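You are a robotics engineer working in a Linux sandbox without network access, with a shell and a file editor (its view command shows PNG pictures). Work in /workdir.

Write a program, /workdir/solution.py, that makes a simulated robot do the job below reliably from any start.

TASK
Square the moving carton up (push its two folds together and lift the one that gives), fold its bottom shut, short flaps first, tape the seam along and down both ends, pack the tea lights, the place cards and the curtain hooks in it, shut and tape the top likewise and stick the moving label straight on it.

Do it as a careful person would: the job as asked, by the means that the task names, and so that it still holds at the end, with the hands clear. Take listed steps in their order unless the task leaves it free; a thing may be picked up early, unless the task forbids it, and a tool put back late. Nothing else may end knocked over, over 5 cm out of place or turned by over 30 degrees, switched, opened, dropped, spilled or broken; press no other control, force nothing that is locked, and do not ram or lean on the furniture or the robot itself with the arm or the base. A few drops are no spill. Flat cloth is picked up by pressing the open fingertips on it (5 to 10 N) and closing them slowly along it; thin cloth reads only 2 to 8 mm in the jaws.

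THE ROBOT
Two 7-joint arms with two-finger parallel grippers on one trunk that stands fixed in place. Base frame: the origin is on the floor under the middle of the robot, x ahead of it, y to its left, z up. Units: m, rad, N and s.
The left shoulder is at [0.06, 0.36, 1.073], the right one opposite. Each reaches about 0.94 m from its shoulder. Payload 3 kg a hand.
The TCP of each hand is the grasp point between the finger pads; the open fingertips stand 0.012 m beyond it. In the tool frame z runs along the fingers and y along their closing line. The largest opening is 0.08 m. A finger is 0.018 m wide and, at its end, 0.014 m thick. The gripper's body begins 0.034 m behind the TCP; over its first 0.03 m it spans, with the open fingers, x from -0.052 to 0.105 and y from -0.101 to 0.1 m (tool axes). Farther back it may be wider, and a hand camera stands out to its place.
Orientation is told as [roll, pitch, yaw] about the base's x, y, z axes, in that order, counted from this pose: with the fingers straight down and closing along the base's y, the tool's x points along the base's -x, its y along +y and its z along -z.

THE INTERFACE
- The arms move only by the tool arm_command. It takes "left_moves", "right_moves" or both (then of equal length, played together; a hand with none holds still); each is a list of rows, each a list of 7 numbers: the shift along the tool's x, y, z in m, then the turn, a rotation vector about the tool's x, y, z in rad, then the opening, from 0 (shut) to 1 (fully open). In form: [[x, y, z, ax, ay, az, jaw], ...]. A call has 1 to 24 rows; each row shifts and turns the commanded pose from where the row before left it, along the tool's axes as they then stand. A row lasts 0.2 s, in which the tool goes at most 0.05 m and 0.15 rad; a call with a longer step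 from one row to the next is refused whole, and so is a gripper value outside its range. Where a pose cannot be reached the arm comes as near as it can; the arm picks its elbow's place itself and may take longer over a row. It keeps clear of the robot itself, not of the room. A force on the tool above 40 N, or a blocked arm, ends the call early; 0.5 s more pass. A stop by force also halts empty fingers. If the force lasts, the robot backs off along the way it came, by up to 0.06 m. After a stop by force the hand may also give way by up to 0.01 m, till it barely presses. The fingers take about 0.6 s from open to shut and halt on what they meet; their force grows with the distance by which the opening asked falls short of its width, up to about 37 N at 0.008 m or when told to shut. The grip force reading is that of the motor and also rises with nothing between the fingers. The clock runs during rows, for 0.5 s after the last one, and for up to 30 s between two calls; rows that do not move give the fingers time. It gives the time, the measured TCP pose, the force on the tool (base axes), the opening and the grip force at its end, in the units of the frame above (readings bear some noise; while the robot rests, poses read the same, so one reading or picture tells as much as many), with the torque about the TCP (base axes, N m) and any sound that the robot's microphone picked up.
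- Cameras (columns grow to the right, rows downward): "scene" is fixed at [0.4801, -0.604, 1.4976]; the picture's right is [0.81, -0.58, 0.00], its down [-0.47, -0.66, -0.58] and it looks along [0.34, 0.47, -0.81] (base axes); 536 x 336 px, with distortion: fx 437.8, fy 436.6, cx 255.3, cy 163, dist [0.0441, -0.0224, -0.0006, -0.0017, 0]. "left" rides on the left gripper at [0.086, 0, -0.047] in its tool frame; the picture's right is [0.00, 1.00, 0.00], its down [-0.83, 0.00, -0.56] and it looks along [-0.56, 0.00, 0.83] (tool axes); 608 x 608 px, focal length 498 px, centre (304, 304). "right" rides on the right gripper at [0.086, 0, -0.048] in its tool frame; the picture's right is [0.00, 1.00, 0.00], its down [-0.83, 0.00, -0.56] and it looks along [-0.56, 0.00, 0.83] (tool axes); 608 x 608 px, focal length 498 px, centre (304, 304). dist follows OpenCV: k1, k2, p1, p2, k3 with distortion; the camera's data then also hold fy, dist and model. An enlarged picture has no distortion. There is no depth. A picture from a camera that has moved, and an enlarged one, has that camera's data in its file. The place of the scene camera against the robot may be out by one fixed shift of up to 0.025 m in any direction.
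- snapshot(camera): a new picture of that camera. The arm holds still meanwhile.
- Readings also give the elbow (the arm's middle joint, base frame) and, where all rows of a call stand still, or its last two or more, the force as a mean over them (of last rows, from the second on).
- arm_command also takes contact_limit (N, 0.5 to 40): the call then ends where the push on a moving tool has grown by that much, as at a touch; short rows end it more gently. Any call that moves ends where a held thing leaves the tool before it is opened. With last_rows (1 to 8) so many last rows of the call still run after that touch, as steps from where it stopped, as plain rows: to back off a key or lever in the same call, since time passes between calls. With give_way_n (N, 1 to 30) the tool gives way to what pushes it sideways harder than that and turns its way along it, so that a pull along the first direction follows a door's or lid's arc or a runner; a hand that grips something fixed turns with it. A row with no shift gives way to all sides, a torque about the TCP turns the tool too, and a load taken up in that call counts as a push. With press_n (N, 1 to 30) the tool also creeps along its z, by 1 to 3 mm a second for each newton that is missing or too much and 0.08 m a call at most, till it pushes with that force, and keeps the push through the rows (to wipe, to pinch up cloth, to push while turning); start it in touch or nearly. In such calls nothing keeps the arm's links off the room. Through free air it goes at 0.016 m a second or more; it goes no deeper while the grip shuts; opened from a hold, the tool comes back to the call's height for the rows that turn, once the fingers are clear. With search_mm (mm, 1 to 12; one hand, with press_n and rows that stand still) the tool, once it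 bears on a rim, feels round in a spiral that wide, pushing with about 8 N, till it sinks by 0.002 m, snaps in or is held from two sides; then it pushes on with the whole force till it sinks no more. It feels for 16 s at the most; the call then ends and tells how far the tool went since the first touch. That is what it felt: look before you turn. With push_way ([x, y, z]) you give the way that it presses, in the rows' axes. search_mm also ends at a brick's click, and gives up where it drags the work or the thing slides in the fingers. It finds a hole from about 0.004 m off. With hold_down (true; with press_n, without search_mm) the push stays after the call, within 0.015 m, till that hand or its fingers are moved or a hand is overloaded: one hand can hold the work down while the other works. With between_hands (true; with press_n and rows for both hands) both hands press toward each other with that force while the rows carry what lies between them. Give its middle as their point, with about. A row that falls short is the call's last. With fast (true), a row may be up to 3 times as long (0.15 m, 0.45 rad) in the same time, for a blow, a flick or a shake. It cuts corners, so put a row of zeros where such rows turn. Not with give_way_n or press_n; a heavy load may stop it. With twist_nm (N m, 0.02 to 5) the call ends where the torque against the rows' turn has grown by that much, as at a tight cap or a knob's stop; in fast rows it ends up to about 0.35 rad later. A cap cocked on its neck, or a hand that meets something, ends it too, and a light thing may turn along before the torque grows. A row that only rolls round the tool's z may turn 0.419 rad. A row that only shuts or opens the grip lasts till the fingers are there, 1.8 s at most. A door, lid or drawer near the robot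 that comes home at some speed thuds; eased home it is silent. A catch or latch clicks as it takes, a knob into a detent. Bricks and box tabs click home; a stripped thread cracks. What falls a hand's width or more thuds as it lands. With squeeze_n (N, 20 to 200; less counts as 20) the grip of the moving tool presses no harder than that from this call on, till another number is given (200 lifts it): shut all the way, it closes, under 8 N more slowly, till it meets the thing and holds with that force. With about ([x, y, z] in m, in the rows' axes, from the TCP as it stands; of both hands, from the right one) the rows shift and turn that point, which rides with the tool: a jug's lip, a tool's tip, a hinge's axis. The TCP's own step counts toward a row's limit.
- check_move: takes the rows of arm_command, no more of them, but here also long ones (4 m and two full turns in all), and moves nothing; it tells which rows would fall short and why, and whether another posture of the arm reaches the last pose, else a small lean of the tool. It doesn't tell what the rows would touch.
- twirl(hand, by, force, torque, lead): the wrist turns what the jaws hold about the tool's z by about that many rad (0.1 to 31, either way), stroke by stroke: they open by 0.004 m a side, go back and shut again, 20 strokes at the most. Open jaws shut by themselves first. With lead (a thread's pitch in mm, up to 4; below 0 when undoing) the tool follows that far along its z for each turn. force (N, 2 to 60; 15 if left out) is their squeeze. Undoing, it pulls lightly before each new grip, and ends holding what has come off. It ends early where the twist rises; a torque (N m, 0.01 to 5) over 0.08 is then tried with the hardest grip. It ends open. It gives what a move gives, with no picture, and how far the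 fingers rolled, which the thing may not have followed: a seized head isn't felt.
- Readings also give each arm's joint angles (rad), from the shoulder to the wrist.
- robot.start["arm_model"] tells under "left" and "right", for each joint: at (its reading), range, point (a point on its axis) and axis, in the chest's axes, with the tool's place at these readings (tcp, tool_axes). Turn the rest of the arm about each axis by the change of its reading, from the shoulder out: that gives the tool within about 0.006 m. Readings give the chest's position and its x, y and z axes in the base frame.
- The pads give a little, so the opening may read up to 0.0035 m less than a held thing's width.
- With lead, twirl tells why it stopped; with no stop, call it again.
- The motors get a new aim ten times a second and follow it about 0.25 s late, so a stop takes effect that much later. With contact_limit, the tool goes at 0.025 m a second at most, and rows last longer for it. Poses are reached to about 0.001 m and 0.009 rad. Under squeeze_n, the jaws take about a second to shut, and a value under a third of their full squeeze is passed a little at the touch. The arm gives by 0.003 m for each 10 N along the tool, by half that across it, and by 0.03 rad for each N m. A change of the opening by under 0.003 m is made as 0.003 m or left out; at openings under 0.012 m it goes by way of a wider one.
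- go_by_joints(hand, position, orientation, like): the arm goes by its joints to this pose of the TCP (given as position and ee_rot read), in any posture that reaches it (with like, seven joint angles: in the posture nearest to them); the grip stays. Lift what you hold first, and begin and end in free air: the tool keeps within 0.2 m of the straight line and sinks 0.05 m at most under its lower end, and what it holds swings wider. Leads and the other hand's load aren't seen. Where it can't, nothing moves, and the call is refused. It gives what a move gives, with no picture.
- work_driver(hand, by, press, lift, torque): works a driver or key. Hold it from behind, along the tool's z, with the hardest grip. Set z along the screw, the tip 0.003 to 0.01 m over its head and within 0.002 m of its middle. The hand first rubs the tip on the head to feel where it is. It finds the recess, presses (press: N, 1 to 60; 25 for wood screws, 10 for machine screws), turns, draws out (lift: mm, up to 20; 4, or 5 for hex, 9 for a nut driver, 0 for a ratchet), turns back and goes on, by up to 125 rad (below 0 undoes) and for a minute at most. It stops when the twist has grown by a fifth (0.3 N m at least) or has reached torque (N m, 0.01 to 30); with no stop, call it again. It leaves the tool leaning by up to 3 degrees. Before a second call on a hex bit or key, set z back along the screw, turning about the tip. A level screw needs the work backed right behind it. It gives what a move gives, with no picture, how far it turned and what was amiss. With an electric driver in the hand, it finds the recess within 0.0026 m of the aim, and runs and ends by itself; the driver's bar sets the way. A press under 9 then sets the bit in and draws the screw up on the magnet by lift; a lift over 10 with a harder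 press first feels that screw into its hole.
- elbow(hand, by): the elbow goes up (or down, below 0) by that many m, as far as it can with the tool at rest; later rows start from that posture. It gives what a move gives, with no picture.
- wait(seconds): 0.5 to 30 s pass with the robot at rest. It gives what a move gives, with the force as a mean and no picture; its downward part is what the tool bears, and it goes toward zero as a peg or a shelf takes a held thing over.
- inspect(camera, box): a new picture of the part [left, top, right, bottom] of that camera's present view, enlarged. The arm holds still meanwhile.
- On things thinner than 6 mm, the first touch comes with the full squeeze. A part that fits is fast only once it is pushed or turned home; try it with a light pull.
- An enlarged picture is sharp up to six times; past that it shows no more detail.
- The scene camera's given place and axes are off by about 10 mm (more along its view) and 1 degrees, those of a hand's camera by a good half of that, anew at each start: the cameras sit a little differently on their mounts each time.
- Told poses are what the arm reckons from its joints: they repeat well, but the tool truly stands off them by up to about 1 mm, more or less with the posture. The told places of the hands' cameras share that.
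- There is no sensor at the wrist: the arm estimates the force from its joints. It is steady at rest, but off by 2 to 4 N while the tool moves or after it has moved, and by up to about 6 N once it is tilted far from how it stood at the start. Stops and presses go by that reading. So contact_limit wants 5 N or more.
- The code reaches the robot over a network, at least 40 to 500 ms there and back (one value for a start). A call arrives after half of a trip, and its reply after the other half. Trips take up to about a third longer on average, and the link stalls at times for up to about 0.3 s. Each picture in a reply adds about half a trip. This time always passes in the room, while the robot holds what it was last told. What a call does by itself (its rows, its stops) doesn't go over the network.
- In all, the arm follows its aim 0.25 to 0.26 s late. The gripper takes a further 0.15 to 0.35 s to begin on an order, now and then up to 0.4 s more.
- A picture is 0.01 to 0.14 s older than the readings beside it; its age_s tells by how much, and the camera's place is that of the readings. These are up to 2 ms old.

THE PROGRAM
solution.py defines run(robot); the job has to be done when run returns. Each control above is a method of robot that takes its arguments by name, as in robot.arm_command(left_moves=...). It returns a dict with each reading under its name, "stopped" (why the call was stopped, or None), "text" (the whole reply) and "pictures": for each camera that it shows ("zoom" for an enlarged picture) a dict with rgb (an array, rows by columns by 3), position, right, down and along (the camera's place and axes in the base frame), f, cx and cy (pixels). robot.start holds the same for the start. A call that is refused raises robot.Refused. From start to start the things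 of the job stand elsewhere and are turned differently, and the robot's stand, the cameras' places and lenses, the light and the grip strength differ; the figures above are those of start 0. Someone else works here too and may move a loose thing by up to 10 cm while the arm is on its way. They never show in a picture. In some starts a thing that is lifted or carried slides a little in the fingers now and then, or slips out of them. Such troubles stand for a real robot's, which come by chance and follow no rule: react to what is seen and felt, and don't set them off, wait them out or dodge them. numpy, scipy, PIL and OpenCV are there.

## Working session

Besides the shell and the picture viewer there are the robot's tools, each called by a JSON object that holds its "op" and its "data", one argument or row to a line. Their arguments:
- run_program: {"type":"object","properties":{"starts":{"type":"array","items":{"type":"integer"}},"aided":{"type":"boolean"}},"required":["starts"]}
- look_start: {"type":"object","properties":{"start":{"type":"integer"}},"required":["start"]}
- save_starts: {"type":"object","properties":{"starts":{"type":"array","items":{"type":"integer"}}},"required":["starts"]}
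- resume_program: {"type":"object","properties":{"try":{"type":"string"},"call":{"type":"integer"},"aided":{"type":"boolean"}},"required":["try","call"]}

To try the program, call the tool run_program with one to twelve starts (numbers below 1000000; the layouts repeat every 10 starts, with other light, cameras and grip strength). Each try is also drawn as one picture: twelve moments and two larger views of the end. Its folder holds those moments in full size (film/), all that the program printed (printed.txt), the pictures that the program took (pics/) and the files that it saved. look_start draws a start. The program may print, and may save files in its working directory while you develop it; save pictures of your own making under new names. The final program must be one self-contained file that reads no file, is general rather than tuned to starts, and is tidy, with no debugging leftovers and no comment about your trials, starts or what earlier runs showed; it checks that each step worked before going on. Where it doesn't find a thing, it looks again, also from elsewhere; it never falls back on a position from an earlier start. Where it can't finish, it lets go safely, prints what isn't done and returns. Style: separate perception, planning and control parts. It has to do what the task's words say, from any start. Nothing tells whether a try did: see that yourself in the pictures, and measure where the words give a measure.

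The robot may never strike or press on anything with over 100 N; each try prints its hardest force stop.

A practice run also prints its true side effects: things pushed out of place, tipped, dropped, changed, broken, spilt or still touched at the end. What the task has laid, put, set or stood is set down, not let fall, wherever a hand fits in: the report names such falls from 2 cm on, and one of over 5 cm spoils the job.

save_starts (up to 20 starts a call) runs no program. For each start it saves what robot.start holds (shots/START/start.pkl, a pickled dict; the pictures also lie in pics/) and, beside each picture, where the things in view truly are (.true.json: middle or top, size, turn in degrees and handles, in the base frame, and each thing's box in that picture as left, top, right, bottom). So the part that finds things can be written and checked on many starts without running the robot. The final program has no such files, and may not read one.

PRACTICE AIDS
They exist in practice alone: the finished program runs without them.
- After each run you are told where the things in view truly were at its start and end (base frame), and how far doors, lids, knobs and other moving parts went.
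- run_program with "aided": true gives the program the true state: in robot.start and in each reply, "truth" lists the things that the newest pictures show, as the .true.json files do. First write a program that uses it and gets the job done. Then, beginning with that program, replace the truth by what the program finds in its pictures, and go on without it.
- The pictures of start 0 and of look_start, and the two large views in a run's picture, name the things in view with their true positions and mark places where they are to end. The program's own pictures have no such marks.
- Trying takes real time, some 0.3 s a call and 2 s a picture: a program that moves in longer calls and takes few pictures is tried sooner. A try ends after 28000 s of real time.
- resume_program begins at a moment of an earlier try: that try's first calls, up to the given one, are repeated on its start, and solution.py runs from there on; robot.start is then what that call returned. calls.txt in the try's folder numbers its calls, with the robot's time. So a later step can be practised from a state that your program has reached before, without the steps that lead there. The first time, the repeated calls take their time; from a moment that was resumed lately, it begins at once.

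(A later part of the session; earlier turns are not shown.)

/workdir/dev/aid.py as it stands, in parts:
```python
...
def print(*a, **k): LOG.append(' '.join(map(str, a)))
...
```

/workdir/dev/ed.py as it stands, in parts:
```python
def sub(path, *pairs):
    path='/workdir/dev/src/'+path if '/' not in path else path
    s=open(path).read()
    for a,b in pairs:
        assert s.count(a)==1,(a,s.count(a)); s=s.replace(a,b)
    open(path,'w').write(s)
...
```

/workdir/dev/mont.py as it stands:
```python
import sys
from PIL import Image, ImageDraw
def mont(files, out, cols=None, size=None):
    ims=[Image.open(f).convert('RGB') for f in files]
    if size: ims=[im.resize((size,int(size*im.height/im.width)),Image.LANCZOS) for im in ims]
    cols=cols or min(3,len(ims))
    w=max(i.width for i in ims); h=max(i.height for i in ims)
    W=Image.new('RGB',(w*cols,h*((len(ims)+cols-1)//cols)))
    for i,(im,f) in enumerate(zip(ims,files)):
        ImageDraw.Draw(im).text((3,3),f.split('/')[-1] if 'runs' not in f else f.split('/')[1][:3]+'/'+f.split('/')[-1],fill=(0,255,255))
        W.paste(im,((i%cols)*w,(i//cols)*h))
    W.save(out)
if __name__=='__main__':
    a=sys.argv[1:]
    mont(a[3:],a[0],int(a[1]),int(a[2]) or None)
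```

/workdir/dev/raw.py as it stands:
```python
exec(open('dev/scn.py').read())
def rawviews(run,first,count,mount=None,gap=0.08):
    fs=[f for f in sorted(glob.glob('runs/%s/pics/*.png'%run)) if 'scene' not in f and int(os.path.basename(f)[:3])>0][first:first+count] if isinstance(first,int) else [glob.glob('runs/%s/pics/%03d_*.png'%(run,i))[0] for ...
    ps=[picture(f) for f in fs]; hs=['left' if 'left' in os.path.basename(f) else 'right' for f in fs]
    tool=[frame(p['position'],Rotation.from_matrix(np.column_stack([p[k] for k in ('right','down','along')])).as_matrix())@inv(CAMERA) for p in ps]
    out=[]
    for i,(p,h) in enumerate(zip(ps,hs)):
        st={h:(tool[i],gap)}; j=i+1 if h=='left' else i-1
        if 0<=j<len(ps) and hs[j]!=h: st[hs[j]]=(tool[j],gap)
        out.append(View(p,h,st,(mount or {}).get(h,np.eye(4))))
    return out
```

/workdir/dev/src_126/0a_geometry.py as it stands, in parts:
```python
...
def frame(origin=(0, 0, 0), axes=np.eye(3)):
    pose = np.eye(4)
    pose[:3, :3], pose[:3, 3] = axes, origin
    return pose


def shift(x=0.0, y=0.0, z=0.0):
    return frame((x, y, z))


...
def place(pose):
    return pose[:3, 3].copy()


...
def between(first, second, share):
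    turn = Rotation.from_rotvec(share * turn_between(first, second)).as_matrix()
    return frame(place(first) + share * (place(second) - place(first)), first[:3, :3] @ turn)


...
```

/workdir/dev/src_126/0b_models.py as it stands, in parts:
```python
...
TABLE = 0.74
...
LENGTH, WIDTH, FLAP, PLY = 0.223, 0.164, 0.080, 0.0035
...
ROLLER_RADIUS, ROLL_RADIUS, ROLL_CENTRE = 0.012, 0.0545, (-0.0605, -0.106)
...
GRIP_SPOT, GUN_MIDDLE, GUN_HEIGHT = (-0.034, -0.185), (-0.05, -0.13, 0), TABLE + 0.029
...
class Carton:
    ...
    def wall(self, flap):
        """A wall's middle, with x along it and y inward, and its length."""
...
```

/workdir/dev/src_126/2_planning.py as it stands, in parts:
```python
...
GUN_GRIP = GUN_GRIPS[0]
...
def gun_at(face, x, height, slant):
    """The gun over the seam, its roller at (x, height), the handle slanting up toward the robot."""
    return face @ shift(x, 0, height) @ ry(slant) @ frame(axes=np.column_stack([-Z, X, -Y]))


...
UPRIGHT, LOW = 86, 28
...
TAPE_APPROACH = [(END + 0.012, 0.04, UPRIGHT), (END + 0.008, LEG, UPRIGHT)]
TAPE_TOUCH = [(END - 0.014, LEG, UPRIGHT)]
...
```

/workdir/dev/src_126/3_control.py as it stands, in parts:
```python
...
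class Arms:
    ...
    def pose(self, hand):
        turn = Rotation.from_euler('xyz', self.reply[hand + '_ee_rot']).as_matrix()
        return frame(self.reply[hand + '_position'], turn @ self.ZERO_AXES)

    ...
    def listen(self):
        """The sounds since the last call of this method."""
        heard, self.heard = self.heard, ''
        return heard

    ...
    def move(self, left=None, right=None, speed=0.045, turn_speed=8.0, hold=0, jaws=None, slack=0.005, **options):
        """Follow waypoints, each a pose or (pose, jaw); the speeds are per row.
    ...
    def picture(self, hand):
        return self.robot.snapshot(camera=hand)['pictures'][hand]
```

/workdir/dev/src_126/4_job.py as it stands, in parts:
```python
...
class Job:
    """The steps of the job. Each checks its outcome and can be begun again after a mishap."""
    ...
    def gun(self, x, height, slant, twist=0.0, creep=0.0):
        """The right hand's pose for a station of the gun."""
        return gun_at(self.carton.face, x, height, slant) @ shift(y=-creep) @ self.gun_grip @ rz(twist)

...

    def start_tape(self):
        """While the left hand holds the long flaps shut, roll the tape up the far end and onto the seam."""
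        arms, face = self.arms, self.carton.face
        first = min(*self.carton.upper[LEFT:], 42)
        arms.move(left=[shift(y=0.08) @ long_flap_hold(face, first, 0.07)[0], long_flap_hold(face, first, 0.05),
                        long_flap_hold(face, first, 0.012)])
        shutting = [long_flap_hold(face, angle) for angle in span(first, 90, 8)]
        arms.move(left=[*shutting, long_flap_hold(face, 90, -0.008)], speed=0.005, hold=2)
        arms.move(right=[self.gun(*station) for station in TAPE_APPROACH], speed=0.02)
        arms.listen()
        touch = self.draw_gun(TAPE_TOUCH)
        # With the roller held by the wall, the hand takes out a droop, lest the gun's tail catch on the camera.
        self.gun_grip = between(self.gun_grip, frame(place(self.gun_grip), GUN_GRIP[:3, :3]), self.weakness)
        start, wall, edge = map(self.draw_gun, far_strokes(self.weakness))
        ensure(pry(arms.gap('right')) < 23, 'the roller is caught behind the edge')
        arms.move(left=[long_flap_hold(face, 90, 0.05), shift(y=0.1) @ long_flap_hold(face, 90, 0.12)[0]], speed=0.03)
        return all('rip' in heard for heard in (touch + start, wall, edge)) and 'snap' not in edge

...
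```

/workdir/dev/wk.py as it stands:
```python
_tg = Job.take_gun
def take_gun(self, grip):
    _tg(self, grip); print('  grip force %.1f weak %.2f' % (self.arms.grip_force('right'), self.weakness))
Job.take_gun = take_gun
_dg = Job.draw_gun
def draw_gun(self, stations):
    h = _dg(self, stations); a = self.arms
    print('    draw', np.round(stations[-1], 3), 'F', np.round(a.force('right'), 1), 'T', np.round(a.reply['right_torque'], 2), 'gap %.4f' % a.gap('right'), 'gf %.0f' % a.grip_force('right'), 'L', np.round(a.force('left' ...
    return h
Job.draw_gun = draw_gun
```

```bash
cd /workdir && sed -n 18,62p dev/src/0b_models.py; sed -n 276,402p dev/src/2_planning.py; ls runs | tail -12; cat runs/130*/log.txt | tail -40
```

```text
FLAT_WIDTH = 0.383
FLAPS = NEAR, FAR, LEFT, RIGHT = range(4)

# The tape gun, from the middle of its roller; it lies on its side, the handle toward -y.
ROLLER_RADIUS, ROLL_RADIUS, ROLL_CENTRE = 0.012, 0.0545, (-0.0605, -0.106)
HANDLE = (-0.045, -0.023), (-0.295, -0.166), (-0.017, 0.017)
PLATE = (-0.076, -0.076), (-0.076, -0.182), (-0.019, -0.182), (-0.008, -0.048), (0.003, -0.003), (-0.007, 0.003)
GRIP_SPOT, GUN_MIDDLE, GUN_HEIGHT = (-0.034, -0.185), (-0.05, -0.13, 0), TABLE + 0.029
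HUB = shift(*ROLL_CENTRE)

# How the hub rests when the gun lies on either side, and when it stands on its tail and its roller or its roll.
GUN_LIES = [shift(z=GUN_HEIGHT), shift(z=GUN_HEIGHT) @ rx(4) @ ry(180),
            shift(z=TABLE + 0.0595) @ rx(6.8) @ ry(90), shift(z=TABLE + ROLL_RADIUS) @ rx(21.4) @ ry(-90)]

OPENING, TIP, FINGER = 0.08, 0.012, 0.009
SHOULDER = {hand: np.array([0.06, 0.36 * SIDE[hand], 1.073]) for hand in HANDS}
CAMERA = shift(0.086, 0, -0.047) @ ry(-34.26) @ rz(90)


def hand_boxes(pose, gap, fingers=True):
    parts = [((-0.024, 0.024), (-0.101, 0.101), (-0.105, -0.034)),
             ((-0.052, 0.0), (-0.018, 0.018), (-0.080, -0.042)),
             ((0.0, 0.112), (-0.018, 0.018), (-0.080, -0.047)),
             ((-0.047, 0.047), (-0.047, 0.047), (-0.300, -0.105))]
    for side in (1, -1) if fingers else ():
        parts.append(((-FINGER, FINGER), (side * gap / 2, side * (gap / 2 + 0.014)), (-0.008, TIP)))
        parts.append(((-0.011, 0.011), (side * gap / 2, side * (gap / 2 + 0.024)), (-0.034, -0.008)))
    return [box_from(pose, *part) for part in parts]


def gun_boxes(pose):
    """Boxes that cover the handle, the roll and the head."""
    hub = pose @ HUB
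    roll = [box_from(hub @ rz(turn), (-0.052, 0.052), (-0.0215, 0.0215), (-0.029, 0.024))
            for turn in (0, 45, 90, 135)]
    return [box_from(pose, *HANDLE), box_from(pose, (-0.05, 0.012), (-0.06, 0.012), (-0.029, 0.026)),
            Box(hub, (0.028, 0.028, 0.058)), *roll]


def feeder_box(label):
    return box_from(label, (-0.034, 0.086), (-0.060, 0.060), (BOARD_TOP - LABEL_HEIGHT, 0))


def label_box(label):
    return Box(label, (*LABEL_SIZE, 0.0004))
    """The left hand and its jaw across the seam at the near end, a finger on each long flap."""
    pose = face @ shift(-0.075, 0, 0.008 + 0.067 * cos(angle) + extra) @ ry(-25) @ down(-X)
    return pose, min(1.0, (WIDTH + 0.002 - 0.134 * sin(angle)) / OPENING)


def side_hold(face, height):
    """The left hand on the left long flap, beside the path of the tape gun."""
    return fingertips(face, -0.02, 0.06, height + 0.003, 23)


def splay_grip(face, across, height):
    return {hand: fingertips(face, -0.015, SIDE[hand] * across, height, SIDE[hand] * 20, SIDE[hand] * Y)
            for hand in HANDS}


# -- taping

# Grips on the gun's handle. The first is that for taping: its lean lets the tail bear on the hand if the gun droops.
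GUN_GRIPS = [shift(*GRIP_SPOT) @ shift(y=-back) @ rx(lean) @ pointing(-Z, -Y) @ rz(turn)
             for back in (0, 0.025) for lean in (12, 0) for turn in (0, 180)]
GUN_GRIP = GUN_GRIPS[0]

# Grips on the tail of a gun that lies upside down.
TAIL_GRIPS = [shift(GRIP_SPOT[0], HANDLE[1][0] + 0.018) @ pointing(Z, side * Y) for side in (1, -1)]
HANGING = 0.33


def laying_over(gun, grip):
    """The way of a hand from which the gun hangs by its tail: it swings through and comes to lie on its other side."""
    def tail(ahead, height, lean):
        return gun @ shift(0, ahead, height) @ frame(place(grip)) @ rx(lean) @ frame(axes=grip[:3, :3]) @ ry(180)

    swing = [tail(0.08, HANGING, 0), tail(0.08, HANGING, -35), tail(0.2, HANGING, 35)]
    return swing, [tail(0.2 * (1 - cos(share)), HANGING * sin(share), 35 * sin(share)) for share in span(90, 0, 10)]


def plan_tipping(gun, obstacles):
    """The way of a hand that takes an upright gun by its roll and leans it over, if possible toward its plate."""
    hub = frame(place(gun @ HUB)) @ rz(heading(gun @ rz(90)))
    plate_side = -np.sign(gun[:3, 2] @ hub[:3, 1])

    def way(choice):
        side, turn, lean = choice
        edge = hub @ shift(0, side * 0.025, TABLE - hub[2, 3])
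        grip = hub @ ry(lean) @ rz(turn) @ shift(z=ROLL_RADIUS - 0.02) @ down(X)
        return [edge @ rx(-side * tilt) @ inv(edge) @ grip for tilt in (0, 15, 30, 45)]

    def margins(choice):
        first, *_, last = way(choice)
        yield from (0 if wrist_can_turn('right', pose) else -1 for pose in (first, last))
        yield clearance(apply(first, HAND), gun_boxes(gun)[:2]) - 0.008
        for pose in (first, first @ shift(z=-0.15), last, last @ shift(z=-0.15)):
            yield reach_margin('right', pose) - 0.015
            yield clearance(apply(pose, HAND), [TABLE_BOX, *obstacles]) - 0.015

    choices = itertools.product((1, -1), (0, 180), span(-45, 45, 5))
    return way(best_of(choices, lambda choice: 0.01 * (choice[0] != plate_side) + 1e-4 * abs(choice[2]), margins))


def plan_gun_drag(gun, goal, obstacles):
    """The drag by the top of its roll that brings the gun's middle toward a place."""
    way = (place(goal) - apply(gun, GUN_MIDDLE)) * (1, 1, 0)
    top = np.r_[place(gun @ HUB)[:2], GUN_HEIGHT + 0.034]
    return plan_drag(['right'], [top], frame(way * min(1, 0.15 / norm(way))), 0.5, obstacles)


def can_take_gun(gun, grip, obstacles=()):
    """Whether the right hand gets at the gun with a grip, and can lift it."""
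    poses = [raised(gun @ grip, height) for height in span(0, 0.2, 0.05)]
    return (wrist_can_turn('right', poses[0]) and min(reach_margin('right', pose) for pose in poses) > 0.008
            and min(clearance(apply(pose, HAND), [*obstacles, *gun_boxes(gun)]) for pose in poses) > 0.004)


def gun_at(face, x, height, slant):
    """The gun over the seam, its roller at (x, height), the handle slanting up toward the robot."""
    return face @ shift(x, 0, height) @ ry(slant) @ frame(axes=np.column_stack([-Z, X, -Y]))


END = (LENGTH + PLY) / 2 + ROLLER_RADIUS
TOP = CLOSED - FACE + ROLLER_RADIUS
LEG = -0.045
UPRIGHT, LOW = 86, 28

# Stations of the roller: x, height and slant. Where they lie in the carton, the give of arm and grip presses the
# tape on. A weak grip lets the gun pry the jaws open. Two more figures allow for that: a twist of the hand against
# the gun, and how far the handle creeps out of the jaws meanwhile.
TAPE_APPROACH = [(END + 0.012, 0.04, UPRIGHT), (END + 0.008, LEG, UPRIGHT)]
TAPE_TOUCH = [(END - 0.014, LEG, UPRIGHT)]
TAPE_PARTING = [(-END + 0.011, LEG, LOW), (-END - 0.012, LEG, 35), (-END - 0.028, LEG + 0.01, 40),
                (-END - 0.028, 0.08, 40)]


def weakness(grip_force):
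    return np.interp(grip_force, (20, 32), (1, 0))


def pry(gap):
    """By how many degrees the gun's handle stands askew in jaws that show this gap."""
    return np.interp(gap, (0.0222, 0.0268, 0.030, 0.0357), (0, 13, 20, 30))


def far_strokes(weak):
    """Hard onto the far end, up that wall, and over its edge."""
    return ([(END - 0.014, LEG, 85, 4 * weak), (END - 0.014, LEG, 85, 22 * weak, 0.004 * weak)],
            [(END - 0.018, 0, 78, 22 * weak, 0.005 * weak)],
            [(END - 0.022, TOP - 0.005, 76, 16 * weak, 0.003 * weak),
             (END - 0.045, TOP - 0.008, 76, 6 * weak, 0.003 * weak),
             (0.03, TOP - 0.008, 76, 0, 0.003 * weak)])


def seam_strokes(weak):
    """Along the seam, and over the near edge."""
    creep = 0.003 * weak
    return [*([(x, TOP - 0.008, slant, 0, creep)] for x, slant in ((-0.015, 76), (-0.06, 76), (-0.108, 66))),
            [(-END - 0.008, TOP - 0.007, 52, 0, creep), (-END - 0.008, -0.008, 34, 0, creep)]]


def near_stroke(weak):
    """Onto the near end and down that wall."""
    twist, creep = -18 * weak, 0.004 * weak
    return [(-END + 0.011, -0.008, LOW, 0, creep), (-END + 0.011, -0.008, LOW, twist, creep),
            (-END + 0.011, LEG + 0.008 * weak, LOW, twist, creep)]


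# -- turning over

TIGHT = -0.006  # the gap at which the hands hold the carton by its walls
128_start156
128_start157
128_start158
128_start159
128_start160
128_start161
129_start157
130_start157
f104
f109
f146
f157
  tape gun p6 r0.12 s0.77 moved (18 5 0.1) err (-122 15 0.4)
  tape gun p7 r0.12 s0.77 moved (1 1 0.1) err (-121 16 0.4)
   #187 take:1771  gap 0.0220 
  grip force 19.9 weak 1.00
   #191 set_down:1784  TOUCH 
  tape gun p8 r0.12 s0.79 moved (0 -2 0.2) err (-120 16 0.3)
   #198 clasp:1880  l F[-2 13  1] e[2 6 0] r F[  2 -12   1] e[ 0 -7  0] 
   #199 clasp:1882  l F[ 0 13  0] e[ 3  6 -1] r F[ -1 -13   1] e[ 0 -6 -1] 
   #200 unclasp:1887  l F[ 0 15 -1] e[4 6 0] r F[ -1 -12   3] e[ 0 -6  0] 
  carton p9,10 s0.51 (0.640 -0.259 0.871|-4) moved (0 1 1.2) c89 [90 90 90 90] err (1 -0 0.2) c-1 [2, 2, 38, 42] tilt 90
  tape gun p11 r0.12 s0.77 moved (-1 -1 -0.1) err (-121 15 0.2)
   #212 take:1771  gap 0.0220 
  grip force 20.5 weak 1.00
  held gun p12 s0.78 [  0.   -2.4 -20.3] -6.3 true [  0.   -1.6 -21.7] -6.4
  carton p13 s0.54 (0.639 -0.259 0.871|-5) moved (-1 0 -1.0) c91 [90 90 90 90] err (-0 -0 -0.8) c+0 [2, 2, 38, 42] tilt 90
   #223 start_tape:2089  l F[ 4 -2 10] e[ 0 -1  7] 
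   #224 start_tape:2090  l F[ 4 -1 12] e[ 0 -1  7] 
   #225 draw_gun:2079  l F[ 2  1 12] e[-1 -2  7] r F[ 6  0 -3] e[ 1 -1  0] 
    draw [ 0.111 -0.045 86.   ] F [ 5.8 -0.1 -3.3] T [ 0.04 -0.48  0.11] gap 0.0225 gf 20 L [ 2.  1. 12.] 
   #226 draw_gun:2079  l F[ 0  1 12] e[-1 -2  7] r F[ 6 -1 -3] e[1 0 0] rip
    draw [ 0.111 -0.045 85.    22.     0.004] F [ 6.1 -0.8 -3. ] T [-0.06 -0.93 -0.05] gap 0.0312 gf 20 L [ 0.  1. 12.]  rip
   #227 draw_gun:2079  l F[-3  2 12] e[-2 -2  7] r F[ 6  1 -4] e[ 2 -1 -1] rip
    draw [ 0.107  0.    78.    22.     0.005] F [ 6.5  1.  -3.7] T [-0.04 -1.   -0.13] gap 0.0318 gf 20 L [-3.  2. 12.]  rip, rip
   #228 draw_gun:2079  l F[ 2  0 11] e[ 0 -1  7] rip
    draw [ 0.03   0.008 76.     0.     0.003] F [1.9 0.5 2.6] T [ 0.19 -0.27 -0.01] gap 0.0274 gf 20 L [ 2. -0. 11.]  rip, rip
  carton p14 s0.68 (0.640 -0.258 0.871|-5) moved (0 1 0.3) c90 [90 90 90 90] err (1 -1 -0.5) c+0 [0, 0, 0, 0] tilt 90
   #233 finish_tape:2104  l F[-3  2 19] e[ 0 -1 13] 
   #234 draw_gun:2079  l F[-2  1 19] e[ 0 -1 13] rip
    draw [-0.015  0.008 76.     0.     0.003] F [ 2.4 -0.8  5.2] T [-0.09 -0.34  0.02] gap 0.0273 gf 20 L [-2.  1. 19.]  rip
   #235 draw_gun:2079  l F[-3  2 19] e[ 0 -1 13] rip
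    draw [-0.06   0.008 76.     0.     0.003] F [1.9 0.2 3.9] T [-0.09 -0.51 -0.14] gap 0.0272 gf 20 L [-3.  2. 19.]  rip, rip
   #236 draw_gun:2079  l F[-2  1 19] e[ 0 -1 13] rip
    draw [-0.108  0.008 66.     0.     0.003] F [0.3 1.  3.2] T [ 0.06 -0.19 -0.05] gap 0.0246 gf 20 L [-2.  1. 19.]  rip, rip, rip
   #238 draw_gun:2079  l F[-2  0 19] e[ 1 -1 13] r LIM4 q[-0.9 -0.7 0.6 3.  1.6 1.8 -0.3] rip
    draw [-0.133 -0.008 34.     0.     0.003] F [-0.5 -0.8 -3.3] T [ 0.13  0.23 -0.27] gap 0.0228 gf 20 L [-2.  0. 19.]  rip
   #239 draw_gun:2079  l F[ 0  1 19] e[ 1 -1 13] r LIM4 q[-1. -0.4 0.7 3.  1.6 1.7 -0.9] rip
    draw [ -0.114  -0.037  28.    -18.      0.004] F [-5.5  1.2 -2.4] T [ 0.06  0.92 -0.06] gap 0.0316 gf 20 L [ 0.  1. 19.]  rip, rip
   #240 finish_tape:2108  l F[-1  0 17] e[ 1 -1 13] r LIM4 q[-0.8 -0.9 0.5 2.9 1.6 2.  0.1] snap
  carton p15 s0.55 (0.640 -0.258 0.871|-5) moved (-0 -0 -0.3) c90 [90 90 90 90] err (1 -1 -0.8) c+1 [0, 0, 0, 0] tilt 90
  tape p16 r0.01 s0.71 moved (-3 1 1.1) 
```

```bash
cd /workdir && python3 - <<'E'
exec(open('dev/ed.py').read())
sub('4_job.py',
("""    def start_tape(self):
""", """    def straighten_gun(self):
        \"\"\"Lean the gun's side on the carton's wall till its droop is gone, lest its tail catch on the camera.\"\"\"
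        self.gun_grip = frame(place(self.gun_grip), GUN_GRIP[:3, :3])
        above, beside, touching, clear, away = (gun_beside(self.carton.face, *spot) @ self.gun_grip
                                                for spot in GUN_LEANING)
        self.arms.move(right=[above, beside], speed=0.02)
        self.arms.move(right=touching, speed=0.004, hold=1)
        self.arms.move(right=[clear, away], speed=0.02)

    def start_tape(self):
"""),
("""        arms.move(right=[self.gun(*station) for station in TAPE_APPROACH], speed=0.02)
        arms.listen()
        touch = self.draw_gun(TAPE_TOUCH)
        # With the roller held by the wall, the hand takes out a droop, lest the gun's tail catch on the camera.
        self.gun_grip = between(self.gun_grip, frame(place(self.gun_grip), GUN_GRIP[:3, :3]), self.weakness)
""", """        if droop(self.gun_grip) > 0.006:
            self.straighten_gun()
        arms.move(right=[self.gun(*station) for station in TAPE_APPROACH], speed=0.02)
        arms.listen()
        touch = self.draw_gun(TAPE_TOUCH)
"""))
sub('2_planning.py',
("""END = (LENGTH + PLY) / 2 + ROLLER_RADIUS
""", """def gun_beside(face, gap, height):
    \"\"\"The upright gun, its side plate by a gap off the carton's right wall.\"\"\"
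    return gun_at(face @ shift(y=-(WIDTH + PLY) / 2 - (GUN_HEIGHT - TABLE) - gap), 0.05, height, UPRIGHT)


END = (LENGTH + PLY) / 2 + ROLLER_RADIUS
"""),
("""UPRIGHT, LOW = 86, 28
""", """UPRIGHT, LOW = 86, 28
GUN_LEANING = (0.045, 0.06), (0.045, -0.03), (0, -0.03), (0.01, -0.03), (0.01, 0.06)
"""),
("""def pry(gap):
""", """def droop(grip):
    \"\"\"How far the roller has sunk to the side of the gun's plate.\"\"\"
    return -place(GUN_GRIP @ inv(grip))[2]


def pry(gap):
"""))
E
cat > dev/wk2.py <<'E'
_sg = Job.straighten_gun
def straighten_gun(self):
    print('  droop before %.4f' % droop(self.gun_grip))
    _sg(self)
    print('  droop model after %.4f' % droop(self.gun_grip))
    self.arms.picture('left'); self.arms.picture('right'); self.arms.robot.snapshot(camera='scene')
    t = self.arms.reply.get('truth')
    if t:
        for o in t:
            if 'gun' in str(o.get('name')): print(o)
    print('  hand', np.round(self.arms.pose('right'), 4).tolist())
Job.straighten_gun = straighten_gun
E
grep -n "true" dev/*.py | grep -i "held gun" | head; python3 dev/build.py from=f157:8 last=9 extra=dev/wk.py,dev/att2.py,dev/wk2.py
```

```text
dev/aid.py:86:        told('held', views, guess, T, found=G); print('  held gun %s s%.2f' % (pics(views), SHARE[0]), f(G), '' if T is None else 'true ' + f(T))
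resume f157 call 125
```

{"op": "resume_program", "data": {
  "try": "128_start157",
  "call": 125,
  "aided": true
}}

```text
start 157: the program ran to its end; ended at 467 s after 47 calls; force stops 0; side effects: tape gun is still touched; picture: runs/131_start157/film.png
truly, at the start (base frame, m): moving carton middle [0.733, -0.237, 0.742], turned -98.0 degrees; tea lights middle [0.66, -0.034, 0.77], turned -4.0 degrees; moving carton inside top [0.689, -0.231, 0.823], turned -98.0 degrees; place cards middle [0.632, 0.085, 0.764], turned -90.0 degrees; curtain hooks middle [0.718, 0.085, 0.766], turned -81.0 degrees; moving label middle [0.851, 0.044, 0.824], turned -86.0 degrees; moving carton back bottom flap middle [0.621, -0.383, 0.751], turned to 0.0 degrees (shut 90.0, open 0.0); black felt board middle [0.77, 0.049, 0.744], turned -86.0 degrees; moving carton front bottom flap middle [0.643, -0.225, 0.742], turned to 0.0 degrees (shut 90.0, open 0.0); moving carton left bottom flap middle [0.651, -0.196, 0.748], turned to 0.0 degrees (shut 90.0, open 0.0); moving carton right bottom flap middle [0.621, -0.414, 0.745], turned to -0.0 degrees (shut 90.0, open 0.0); label feeder middle [0.877, 0.046, 0.786], turned -86.0 degrees; moving carton back wall middle [0.711, -0.396, 0.751], turned to 178.0 degrees (shut 90.0, open 0.0); moving carton left wall middle [0.737, -0.208, 0.748], turned to 2.0 degrees (shut 90.0, open 0.0); moving carton right wall middle [0.707, -0.426, 0.745], turned to 2.0 degrees (shut 90.0, open 0.0); moving carton back top flap middle [0.802, -0.408, 0.751], turned to 0.0 degrees (shut 90.0, open 0.0)
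truly, at the end (base frame, m): moving carton middle [0.642, -0.18, 0.871], turned 175.0 degrees; tea lights middle [0.66, -0.034, 0.77], turned -4.0 degrees; moving carton inside top [0.636, -0.261, 0.916], turned 175.0 degrees; place cards middle [0.632, 0.085, 0.764], turned -90.0 degrees; curtain hooks middle [0.718, 0.085, 0.766], turned -81.0 degrees; moving label middle [0.851, 0.044, 0.824], turned -86.0 degrees; red tape gun middle [0.648, -0.465, 1.139], turned -3.0 degrees; moving carton back bottom flap middle [0.639, -0.303, 0.922], turned to 90.2 degrees (shut 90.0, open 0.0); moving carton back wall middle [0.635, -0.344, 0.871], turned to 88.0 degrees (shut 90.0, open 0.0); moving carton right bottom flap middle [0.568, -0.255, 0.918], turned to 90.0 degrees (shut 90.0, open 0.0); moving carton left bottom flap middle [0.71, -0.269, 0.918], turned to 90.0 degrees (shut 90.0, open 0.0); moving carton front bottom flap middle [0.639, -0.221, 0.922], turned to 90.3 degrees (shut 90.0, open 0.0); moving carton right wall middle [0.527, -0.253, 0.871], turned to 92.0 degrees (shut 90.0, open 0.0); moving carton left wall middle [0.75, -0.271, 0.871], turned to 92.0 degrees (shut 90.0, open 0.0); moving carton back top flap middle [0.635, -0.343, 0.78], turned to 0.8 degrees (shut 90.0, open 0.0); moving carton right top flap middle [0.527, -0.253, 0.784], turned to -0.0 degrees (shut 90.0, open 0.0)
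truly, parts that move: moving carton back bottom flap turns from 90 (shut) to 0 (open) degrees: 0 at the start, 0 to 90.3 on the way, 90.2 at the end; moving carton front bottom flap turns from 90 (shut) to 0 (open) degrees: 0 at the start, 0 to 90.3 on the way, 90.3 at the end; moving carton left bottom flap turns from 90 (shut) to 0 (open) degrees: 0 at the start, 0 to 90 on the way, 90 at the end; moving carton right bottom flap turns from 90 (shut) to 0 (open) degrees: -0 at the start, -0 to 90 on the way, 90 at the end; moving carton back wall turns from 90 (shut) to 0 (open) degrees: 178 at the start, 87.9 to 178 on the way, 88 at the end; moving carton left wall turns from 90 (shut) to 0 (open) degrees: 2 at the start, 2 to 92.1 on the way, 92 at the end; moving carton right wall turns from 90 (shut) to 0 (open) degrees: 2 at the start, 2 to 92.1 on the way, 92 at the end; moving carton back top flap turns from 90 (shut) to 0 (open) degrees: 0 at the start, 0 to 1.5 on the way, 0.8 at the end
OK
```

```bash
cd /workdir && cat runs/131*/log.txt | cut -c1-220 | tail -50; ls runs/131*/pics; sed -n 70,100p dev/aid.py
```

```text
== 8 tape the bottom (call 125, 356 s)
  tape gun p0 r0.12 s0.77 moved (1 -1 0.2) err (-121 15 0.3)
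   #131 take:1782  gap 0.0220 
  grip force 20.3 weak 1.00
  held gun p1 s0.79 [  0.   -3.  -19.3] -6.1 true [  0.   -1.9 -21.1] -6.1
  carton p2 s0.64 (0.638 -0.265 0.871|-5) moved (-0 -1 -0.0) c92 [86 86 47 47] err (1 -2 0.3) c-0 [-2, -2, -5, -1] tilt 90
   #142 start_tape:2109  l F[ 4 -1 11] e[ 0 -1  7] 
  droop before 0.0193
   #143 straighten_gun:2098  l F[ 3 -1 11] e[ 0 -1  7] 
   #144 straighten_gun:2099  l F[ 4  0 12] e[0 0 7] 
   #145 straighten_gun:2100  l F[ 3  0 12] e[ 0 -1  7] 
  droop model after -0.0000
{'name': 'red tape gun', 'centre': [0.72, -0.392, 1.124], 'size': [0.307, 0.125, 0.058], 'yaw': 3.0, 'tilt': 91, 'foot_top_z': [0.966, 1.282], 'handles': [[0.696, -0.391, 1.216]]}
  hand [[-0.0516, 0.9938, 0.0984, 0.6994], [0.2118, -0.0854, 0.9736, -0.3923], [0.9759, 0.0711, -0.2061, 1.1645], [0.0, 0.0, 0.0, 1.0]]
   #149 start_tape:2112  l F[ 4  1 12] e[ 0 -1  7] 
   #150 draw_gun:2090  l F[ 2  1 12] e[-2 -1  7] r F[ 5  0 -4] e[1 0 0] rip
    draw [ 0.111 -0.045 86.   ] F [ 5.1  0.2 -4.5] T [ 0.3  -0.59  0.06] gap 0.0225 gf 20 L [ 2.  1. 12.]  rip
   #151 draw_gun:2090  l F[ 0  2 12] e[-2 -2  7] 
    draw [ 0.111 -0.045 85.    22.     0.004] F [ 5.9  0.9 -1.1] T [-0.21 -1.05 -0.1 ] gap 0.0312 gf 20 L [-0.  2. 12.] 
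   #152 draw_gun:2090  l F[-2  1 13] e[-3 -2  7] r F[ 6  1 -3] e[2 1 0] rip
    draw [ 0.107  0.    78.    22.     0.005] F [ 6.3  1.2 -3.2] T [-0.05 -1.13 -0.16] gap 0.0316 gf 19 L [-2.  1. 13.]  rip, rip
   #153 draw_gun:2090  l F[ 6 -1 10] e[ 0 -1  7] rip
    draw [ 0.03   0.008 76.     0.     0.003] F [0.3 1.2 4.5] T [-0.06 -0.35 -0.19] gap 0.0277 gf 20 L [ 6. -1. 10.]  rip, rip
  carton p6 s0.67 (0.638 -0.263 0.871|-5) moved (-0 2 -0.4) c92 [90 90 90 90] err (0 -0 -0.1) c-0 [0, 0, 0, 0] tilt 90
   #158 finish_tape:2124  l F[-4  2 19] e[ 1  0 13] 
   #159 draw_gun:2090  l F[-3  2 19] e[ 1  0 13] rip
    draw [-0.015  0.008 76.     0.     0.003] F [0.8 0.  5.9] T [-0.15 -0.57 -0.05] gap 0.0274 gf 19 L [-3.  2. 19.]  rip
   #160 draw_gun:2090  l F[-4  2 19] e[ 1  0 13] rip
    draw [-0.06   0.008 76.     0.     0.003] F [1.9 0.1 5.7] T [-0.12 -0.52 -0.01] gap 0.0274 gf 20 L [-4.  2. 19.]  rip, rip
   #161 draw_gun:2090  l F[-3  1 19] e[ 1  0 13] rip
    draw [-0.108  0.008 66.     0.     0.003] F [ 1.2 -1.   1.5] T [ 0.17 -0.29 -0.11] gap 0.0249 gf 20 L [-3.  1. 19.]  rip, rip, rip
   #163 draw_gun:2090  l F[-4  2 19] e[ 1  0 13] r LIM4 q[-0.9 -0.6 0.6 3.  1.6 1.8 -0.3] rip
    draw [-0.133 -0.008 34.     0.     0.003] F [ 0.1 -0.4 -2.8] T [ 0.16  0.23 -0.01] gap 0.0230 gf 20 L [-4.  2. 19.]  rip, rip
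   #164 draw_gun:2090  l F[-1  2 18] e[ 2  1 13] r F[-6  0 -2] e[-2  2 -2] r LIM4 q[-0.9 -0.4 0.7 3.  1.6 1.7 -0.9] rip
    draw [ -0.114  -0.037  28.    -18.      0.004] F [-6.   0.  -2.5] T [ 0.16  0.92 -0.11] gap 0.0316 gf 20 L [-1.  2. 18.]  rip, rip
   #165 finish_tape:2128  l F[-1  0 18] e[ 2  0 13] r LIM4 q[-0.8 -0.9 0.4 3.  1.6 1.9 0.1] snap
  carton p7 s0.52 (0.639 -0.263 0.871|-6) moved (1 -0 -0.4) c92 [90 90 90 90] err (2 -1 -0.5) c+0 [0, 0, 0, 0] tilt 90
  tape p8 r0.01 s0.71 moved (3 0 1.1) 
155_right.json
155_right.png
158_right.json
158_right.png
169_left.json
169_left.png
171_left.json
171_left.png
178_left.json
178_left.png
179_right.json
179_right.png
180_scene.json
180_scene.png
189_left.json
189_left.png
204_left.json
204_left.png
205_left.json
205_left.png
    try: C = _find_carton(views, guess); return C
    finally:
        line = '  carton %s s%.2f ' % (pics(views), SHARE[0]) + ('NOTSEEN' if C is None else '%s moved %s c%.0f %s' % (short(C.pose), err(C.pose, guess.pose), C.corner, np.round(C.upper).astype(int)))
        T, seen = true_carton(guess) if 'moving carton' in REC.truth else (None, {}); told('carton', views, guess, T, seen=seen, found=plain(C))
        if T is not None:
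            c = C or guess; line += ' err %s c%+.0f %s tilt %s' % (err(c.pose, T.pose), c.corner - T.corner, [int(c.upper[i] - seen[i]) if i in seen else '' for i in FLAPS], REC.truth['moving carton']['tilt'])
        print(line)
_find_held_gun = find_held_gun
def find_held_gun(views, hand, grip):
    G = None; T = None; guess = hand @ inv(grip)
    try: G = _find_held_gun(views, hand, grip); return G
    finally:
        f = lambda G: 'NOTSEEN' if G is None else '%s %.1f' % (np.round(place(inv(guess) @ G) * 1000, 1), np.degrees(turn_between(guess, G))[0])
        if 'red tape gun' in REC.truth:
            t = REC.truth['red tape gun']; mk = lambda p: guess @ shift(-0.034, -0.185 + p[1], p[2]) @ rx(p[0] * 1000) @ shift(0.034, 0.185)
            T = mk(least_squares(lambda p: np.r_[apply(mk(p), (-0.034, -0.2366, 0)) - t['handles'][0], apply(mk(p), (-0.0512, -0.1431, 0)) - t['centre']], np.zeros(3)).x)
        told('held', views, guess, T, found=G); print('  held gun %s s%.2f' % (pics(views), SHARE[0]), f(G), '' if T is None else 'true ' + f(T))
_look = Job.look
def look(self, *hands, **k):
    views = _look(self, *hands, **k)
    for i, v in enumerate(views): v.index = len(REC.log) - len(views) + i
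    return views
Job.look = look
_move = Arms.move
QLO, QHI = np.array([[-2.86234, 2.86234], [-1.72788, 1.72788], [-2.86234, 2.86234], [0.10472, 3.03687], [-2.86234, 2.86234], [-0.57596, 3.12414], [-3.64774, 2.07694]]).T
def move(self, *a, **k):
    f = sys._getframe(1); inner = f.f_code.co_name
    while f.f_code.co_name in ('together', 'grip', 'move', 'lower'): f = f.f_back
    n = len(self.heard); r = None
    try: r = _move(self, *a, **k); return r
    finally:
```

```bash
cd /workdir && python3 dev/mont.py v/a.png 3 500 runs/131*/pics/178_left.png runs/131*/pics/180_scene.png runs/131*/pics/205_left.png
```

```text
(no output)
```

{"op": "resume_program", "data": {
  "try": "128_start157",
  "call": 125,
  "aided": true
}}

```text
start 157: the program ran to its end; ended at 466 s after 47 calls; force stops 0; side effects: tape gun is still touched; picture: runs/132_start157/film.png
truly, at the start (base frame, m): moving carton middle [0.733, -0.237, 0.742], turned -98.0 degrees; tea lights middle [0.66, -0.034, 0.77], turned -4.0 degrees; moving carton inside top [0.689, -0.231, 0.823], turned -98.0 degrees; place cards middle [0.632, 0.085, 0.764], turned -90.0 degrees; curtain hooks middle [0.718, 0.085, 0.766], turned -81.0 degrees; moving label middle [0.851, 0.044, 0.824], turned -86.0 degrees; moving carton back bottom flap middle [0.621, -0.383, 0.751], turned to 0.0 degrees (shut 90.0, open 0.0); black felt board middle [0.77, 0.049, 0.744], turned -86.0 degrees; moving carton front bottom flap middle [0.643, -0.225, 0.742], turned to 0.0 degrees (shut 90.0, open 0.0); moving carton left bottom flap middle [0.651, -0.196, 0.748], turned to 0.0 degrees (shut 90.0, open 0.0); moving carton right bottom flap middle [0.621, -0.414, 0.745], turned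 to -0.0 degrees (shut 90.0, open 0.0); label feeder middle [0.877, 0.046, 0.786], turned -86.0 degrees; moving carton back wall middle [0.711, -0.396, 0.751], turned to 178.0 degrees (shut 90.0, open 0.0); moving carton left wall middle [0.737, -0.208, 0.748], turned to 2.0 degrees (shut 90.0, open 0.0); moving carton right wall middle [0.707, -0.426, 0.745], turned to 2.0 degrees (shut 90.0, open 0.0); moving carton back top flap middle [0.802, -0.408, 0.751], turned to 0.0 degrees (shut 90.0, open 0.0)
truly, at the end (base frame, m): moving carton middle [0.642, -0.179, 0.871], turned 175.0 degrees; tea lights middle [0.66, -0.034, 0.77], turned -4.0 degrees; moving carton inside top [0.636, -0.261, 0.916], turned 175.0 degrees; place cards middle [0.632, 0.085, 0.764], turned -90.0 degrees; curtain hooks middle [0.718, 0.085, 0.766], turned -81.0 degrees; moving label middle [0.851, 0.044, 0.824], turned -86.0 degrees; red tape gun middle [0.648, -0.465, 1.14], turned -4.0 degrees; moving carton back bottom flap middle [0.638, -0.302, 0.922], turned to 90.2 degrees (shut 90.0, open 0.0); moving carton back wall middle [0.635, -0.343, 0.871], turned to 88.0 degrees (shut 90.0, open 0.0); moving carton right bottom flap middle [0.568, -0.254, 0.918], turned to 90.0 degrees (shut 90.0, open 0.0); moving carton left bottom flap middle [0.709, -0.269, 0.918], turned to 90.0 degrees (shut 90.0, open 0.0); moving carton front bottom flap middle [0.639, -0.22, 0.922], turned to 90.3 degrees (shut 90.0, open 0.0); moving carton right wall middle [0.527, -0.252, 0.871], turned to 92.0 degrees (shut 90.0, open 0.0); moving carton left wall middle [0.75, -0.27, 0.871], turned to 92.0 degrees (shut 90.0, open 0.0); moving carton back top flap middle [0.635, -0.343, 0.78], turned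 to 0.6 degrees (shut 90.0, open 0.0); moving carton right top flap middle [0.527, -0.252, 0.784], turned to -0.0 degrees (shut 90.0, open 0.0)
truly, parts that move: moving carton back bottom flap turns from 90 (shut) to 0 (open) degrees: 0 at the start, 0 to 90.3 on the way, 90.2 at the end; moving carton front bottom flap turns from 90 (shut) to 0 (open) degrees: 0 at the start, 0 to 90.3 on the way, 90.3 at the end; moving carton left bottom flap turns from 90 (shut) to 0 (open) degrees: 0 at the start, 0 to 90 on the way, 90 at the end; moving carton right bottom flap turns from 90 (shut) to 0 (open) degrees: -0 at the start, -0 to 90 on the way, 90 at the end; moving carton back wall turns from 90 (shut) to 0 (open) degrees: 178 at the start, 87.9 to 178 on the way, 88 at the end; moving carton left wall turns from 90 (shut) to 0 (open) degrees: 2 at the start, 2 to 92.1 on the way, 92 at the end; moving carton right wall turns from 90 (shut) to 0 (open) degrees: 2 at the start, 2 to 92.1 on the way, 92 at the end; moving carton back top flap turns from 90 (shut) to 0 (open) degrees: 0 at the start, 0 to 1.1 on the way, 0.6 at the end
OK
```

View /workdir/v/a.png

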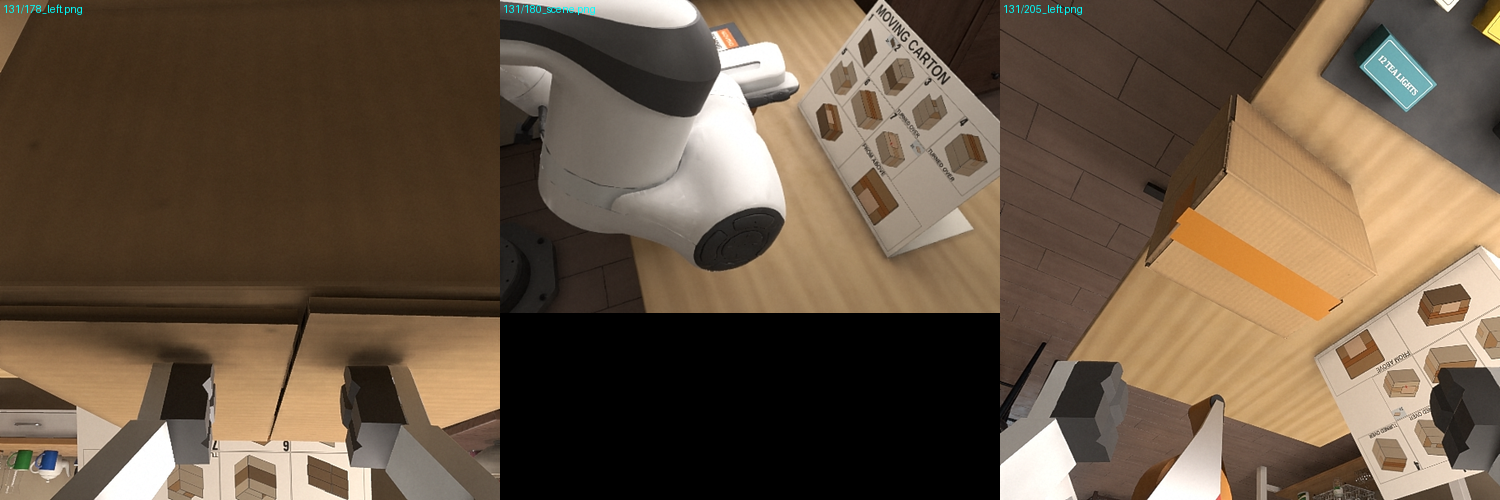

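```bash
cd /workdir && cat runs/132*/log.txt | cut -c1-200 | grep -v '^   #'; cat runs/128_start157/printed.txt; grep -n "" runs/128_start157/calls.txt | tail -3; sed -n 1,30p dev/mk.py
```

```text
== 8 tape the bottom (call 125, 356 s)
  tape gun p0 r0.12 s0.77 moved (1 -1 0.2) err (-121 16 0.3)
  grip force 20.3 weak 0.94
  held gun p1 s0.79 [ -0.   -3.2 -18.4] -5.9 true [  0.   -2.3 -20.5] -6.0
  carton p2 s0.59 (0.637 -0.264 0.871|-5) moved (-2 -1 0.0) c91 [86 86 47 48] err (-1 -1 0.4) c-1 [-2, -2, -5, -1] tilt 90
  droop before 0.0184
  droop model after -0.0004
{'name': 'red tape gun', 'centre': [0.718, -0.391, 1.125], 'size': [0.307, 0.125, 0.058], 'yaw': 1.0, 'tilt': 90, 'foot_top_z': [0.967, 1.283], 'handles': [[0.695, -0.39, 1.217]]}
  hand [[-0.049, 0.9945, 0.0922, 0.6982], [0.2124, -0.0799, 0.9739, -0.3907], [0.9759, 0.0673, -0.2074, 1.165], [0.0, 0.0, 0.0, 1.0]]
    draw [ 0.111 -0.045 86.   ] F [ 5.5  0.2 -4. ] T [ 0.19 -0.64  0.05] gap 0.0228 gf 20 L [ 1.  2. 11.] 
    draw [ 0.111 -0.045 85.    20.717  0.004] F [ 5.8  0.6 -1.3] T [-0.25 -1.   -0.12] gap 0.0309 gf 20 L [-0.  1. 12.]  rip
    draw [ 0.107  0.    78.    20.717  0.005] F [ 5.   1.1 -3.4] T [-0.02 -1.02 -0.18] gap 0.0314 gf 20 L [-2.  1. 12.]  rip, rip
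    draw [ 0.03   0.008 76.     0.     0.003] F [1.1 1.5 3.4] T [ 0.02 -0.42 -0.19] gap 0.0274 gf 20 L [ 3. -1. 10.]  rip, rip
  carton p6 s0.67 (0.639 -0.263 0.871|-5) moved (2 1 -0.4) c92 [90 90 90 90] err (1 -1 -0.1) c-0 [0, 0, 0, 0] tilt 90
    draw [-0.015  0.008 76.     0.     0.003] F [0.6 0.8 3.6] T [ 0.18 -0.45 -0.1 ] gap 0.0269 gf 20 L [-2.  0. 19.]  rip
    draw [-0.06   0.008 76.     0.     0.003] F [ 2.2 -0.6  3.8] T [ 0.19 -0.5   0.01] gap 0.0269 gf 20 L [-2.  0. 19.]  rip, rip
    draw [-0.108  0.008 66.     0.     0.003] F [ 0.  -0.2  0.7] T [ 0.16 -0.23 -0.24] gap 0.0244 gf 21 L [-2.  0. 20.]  rip, rip, rip, rip
    draw [-0.133 -0.008 34.     0.     0.003] F [ 1.9  0.7 -2. ] T [-0.05  0.2   0.09] gap 0.0225 gf 20 L [-3.  1. 20.]  rip
    draw [ -0.114  -0.037  28.    -16.95    0.004] F [-7.   1.2 -1.5] T [ 0.03  1.07 -0.06] gap 0.0314 gf 20 L [-2.  1. 20.]  rip, rip
  carton p7 s0.51 (0.638 -0.263 0.871|-6) moved (-1 -0 -0.6) c92 [90 90 90 90] err (1 -2 -0.7) c+0 [0, 0, 0, 0] tilt 90
  tape p8 r0.01 s0.71 moved (5 0 1.1) 
Could not tape the bottom: the strip did not stick all the way
Could not tape the bottom: the strip did not stick all the way
Could not lay the tape gun aside: it does not lie in its place
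The carton is packed, taped and labelled.
557:557 1391.0 s go_by_joints
558:558 1391.0 s snapshot
559:559 1391.2 s snapshot
"""mk.py RUN NAME CALL STEP [python that changes st] -> runs/NAME/rec.pkl with a state for a final-build run"""
exec(open('dev/raw.py').read())
def plain(x):
    if isinstance(x, (Box, Carton, Scene)): return (type(x).__name__, {k: plain(v) for k, v in x.__dict__.items()})
    if isinstance(x, dict): return {k: plain(v) for k, v in x.items()}
    return x
run,name,call,step=sys.argv[1:5]; mount,S,F=find_all(rawviews(run,0,12)); W=plan_work_place(S); P=plan_standing_spot(W,S); G=plan_flat_place(F,S); A=plan_gun_place(S,[F,G],P,W)
st=dict(mount=mount,scene=S,flat=G,carton=Carton(W@shift(z=STANDING),upper=(86,86,51,51)),work=W,standing_spot=P,packed={},gun_home=S.gun,gun_aside=A,gun_grip=GUN_GRIP,taken={}); S.gun=A
if len(sys.argv)>5: exec(sys.argv[5])
st=dict(plain(st),posture={'left':[0.079,0.079,0.051,1.941,-0.005,1.121,0.131],'right':[0.269,-0.19,0.115,2.417,0.028,0.913,0.365]},aim={h:np.eye(4) for h in HANDS},jaw={h:0.8 for h in HANDS},truth={})
os.makedirs('runs/'+name,exist_ok=True); pickle.dump(dict(states={int(step):(int(call),pickle.dumps(st))}),open('runs/%s/rec.pkl'%name,'wb'))
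```

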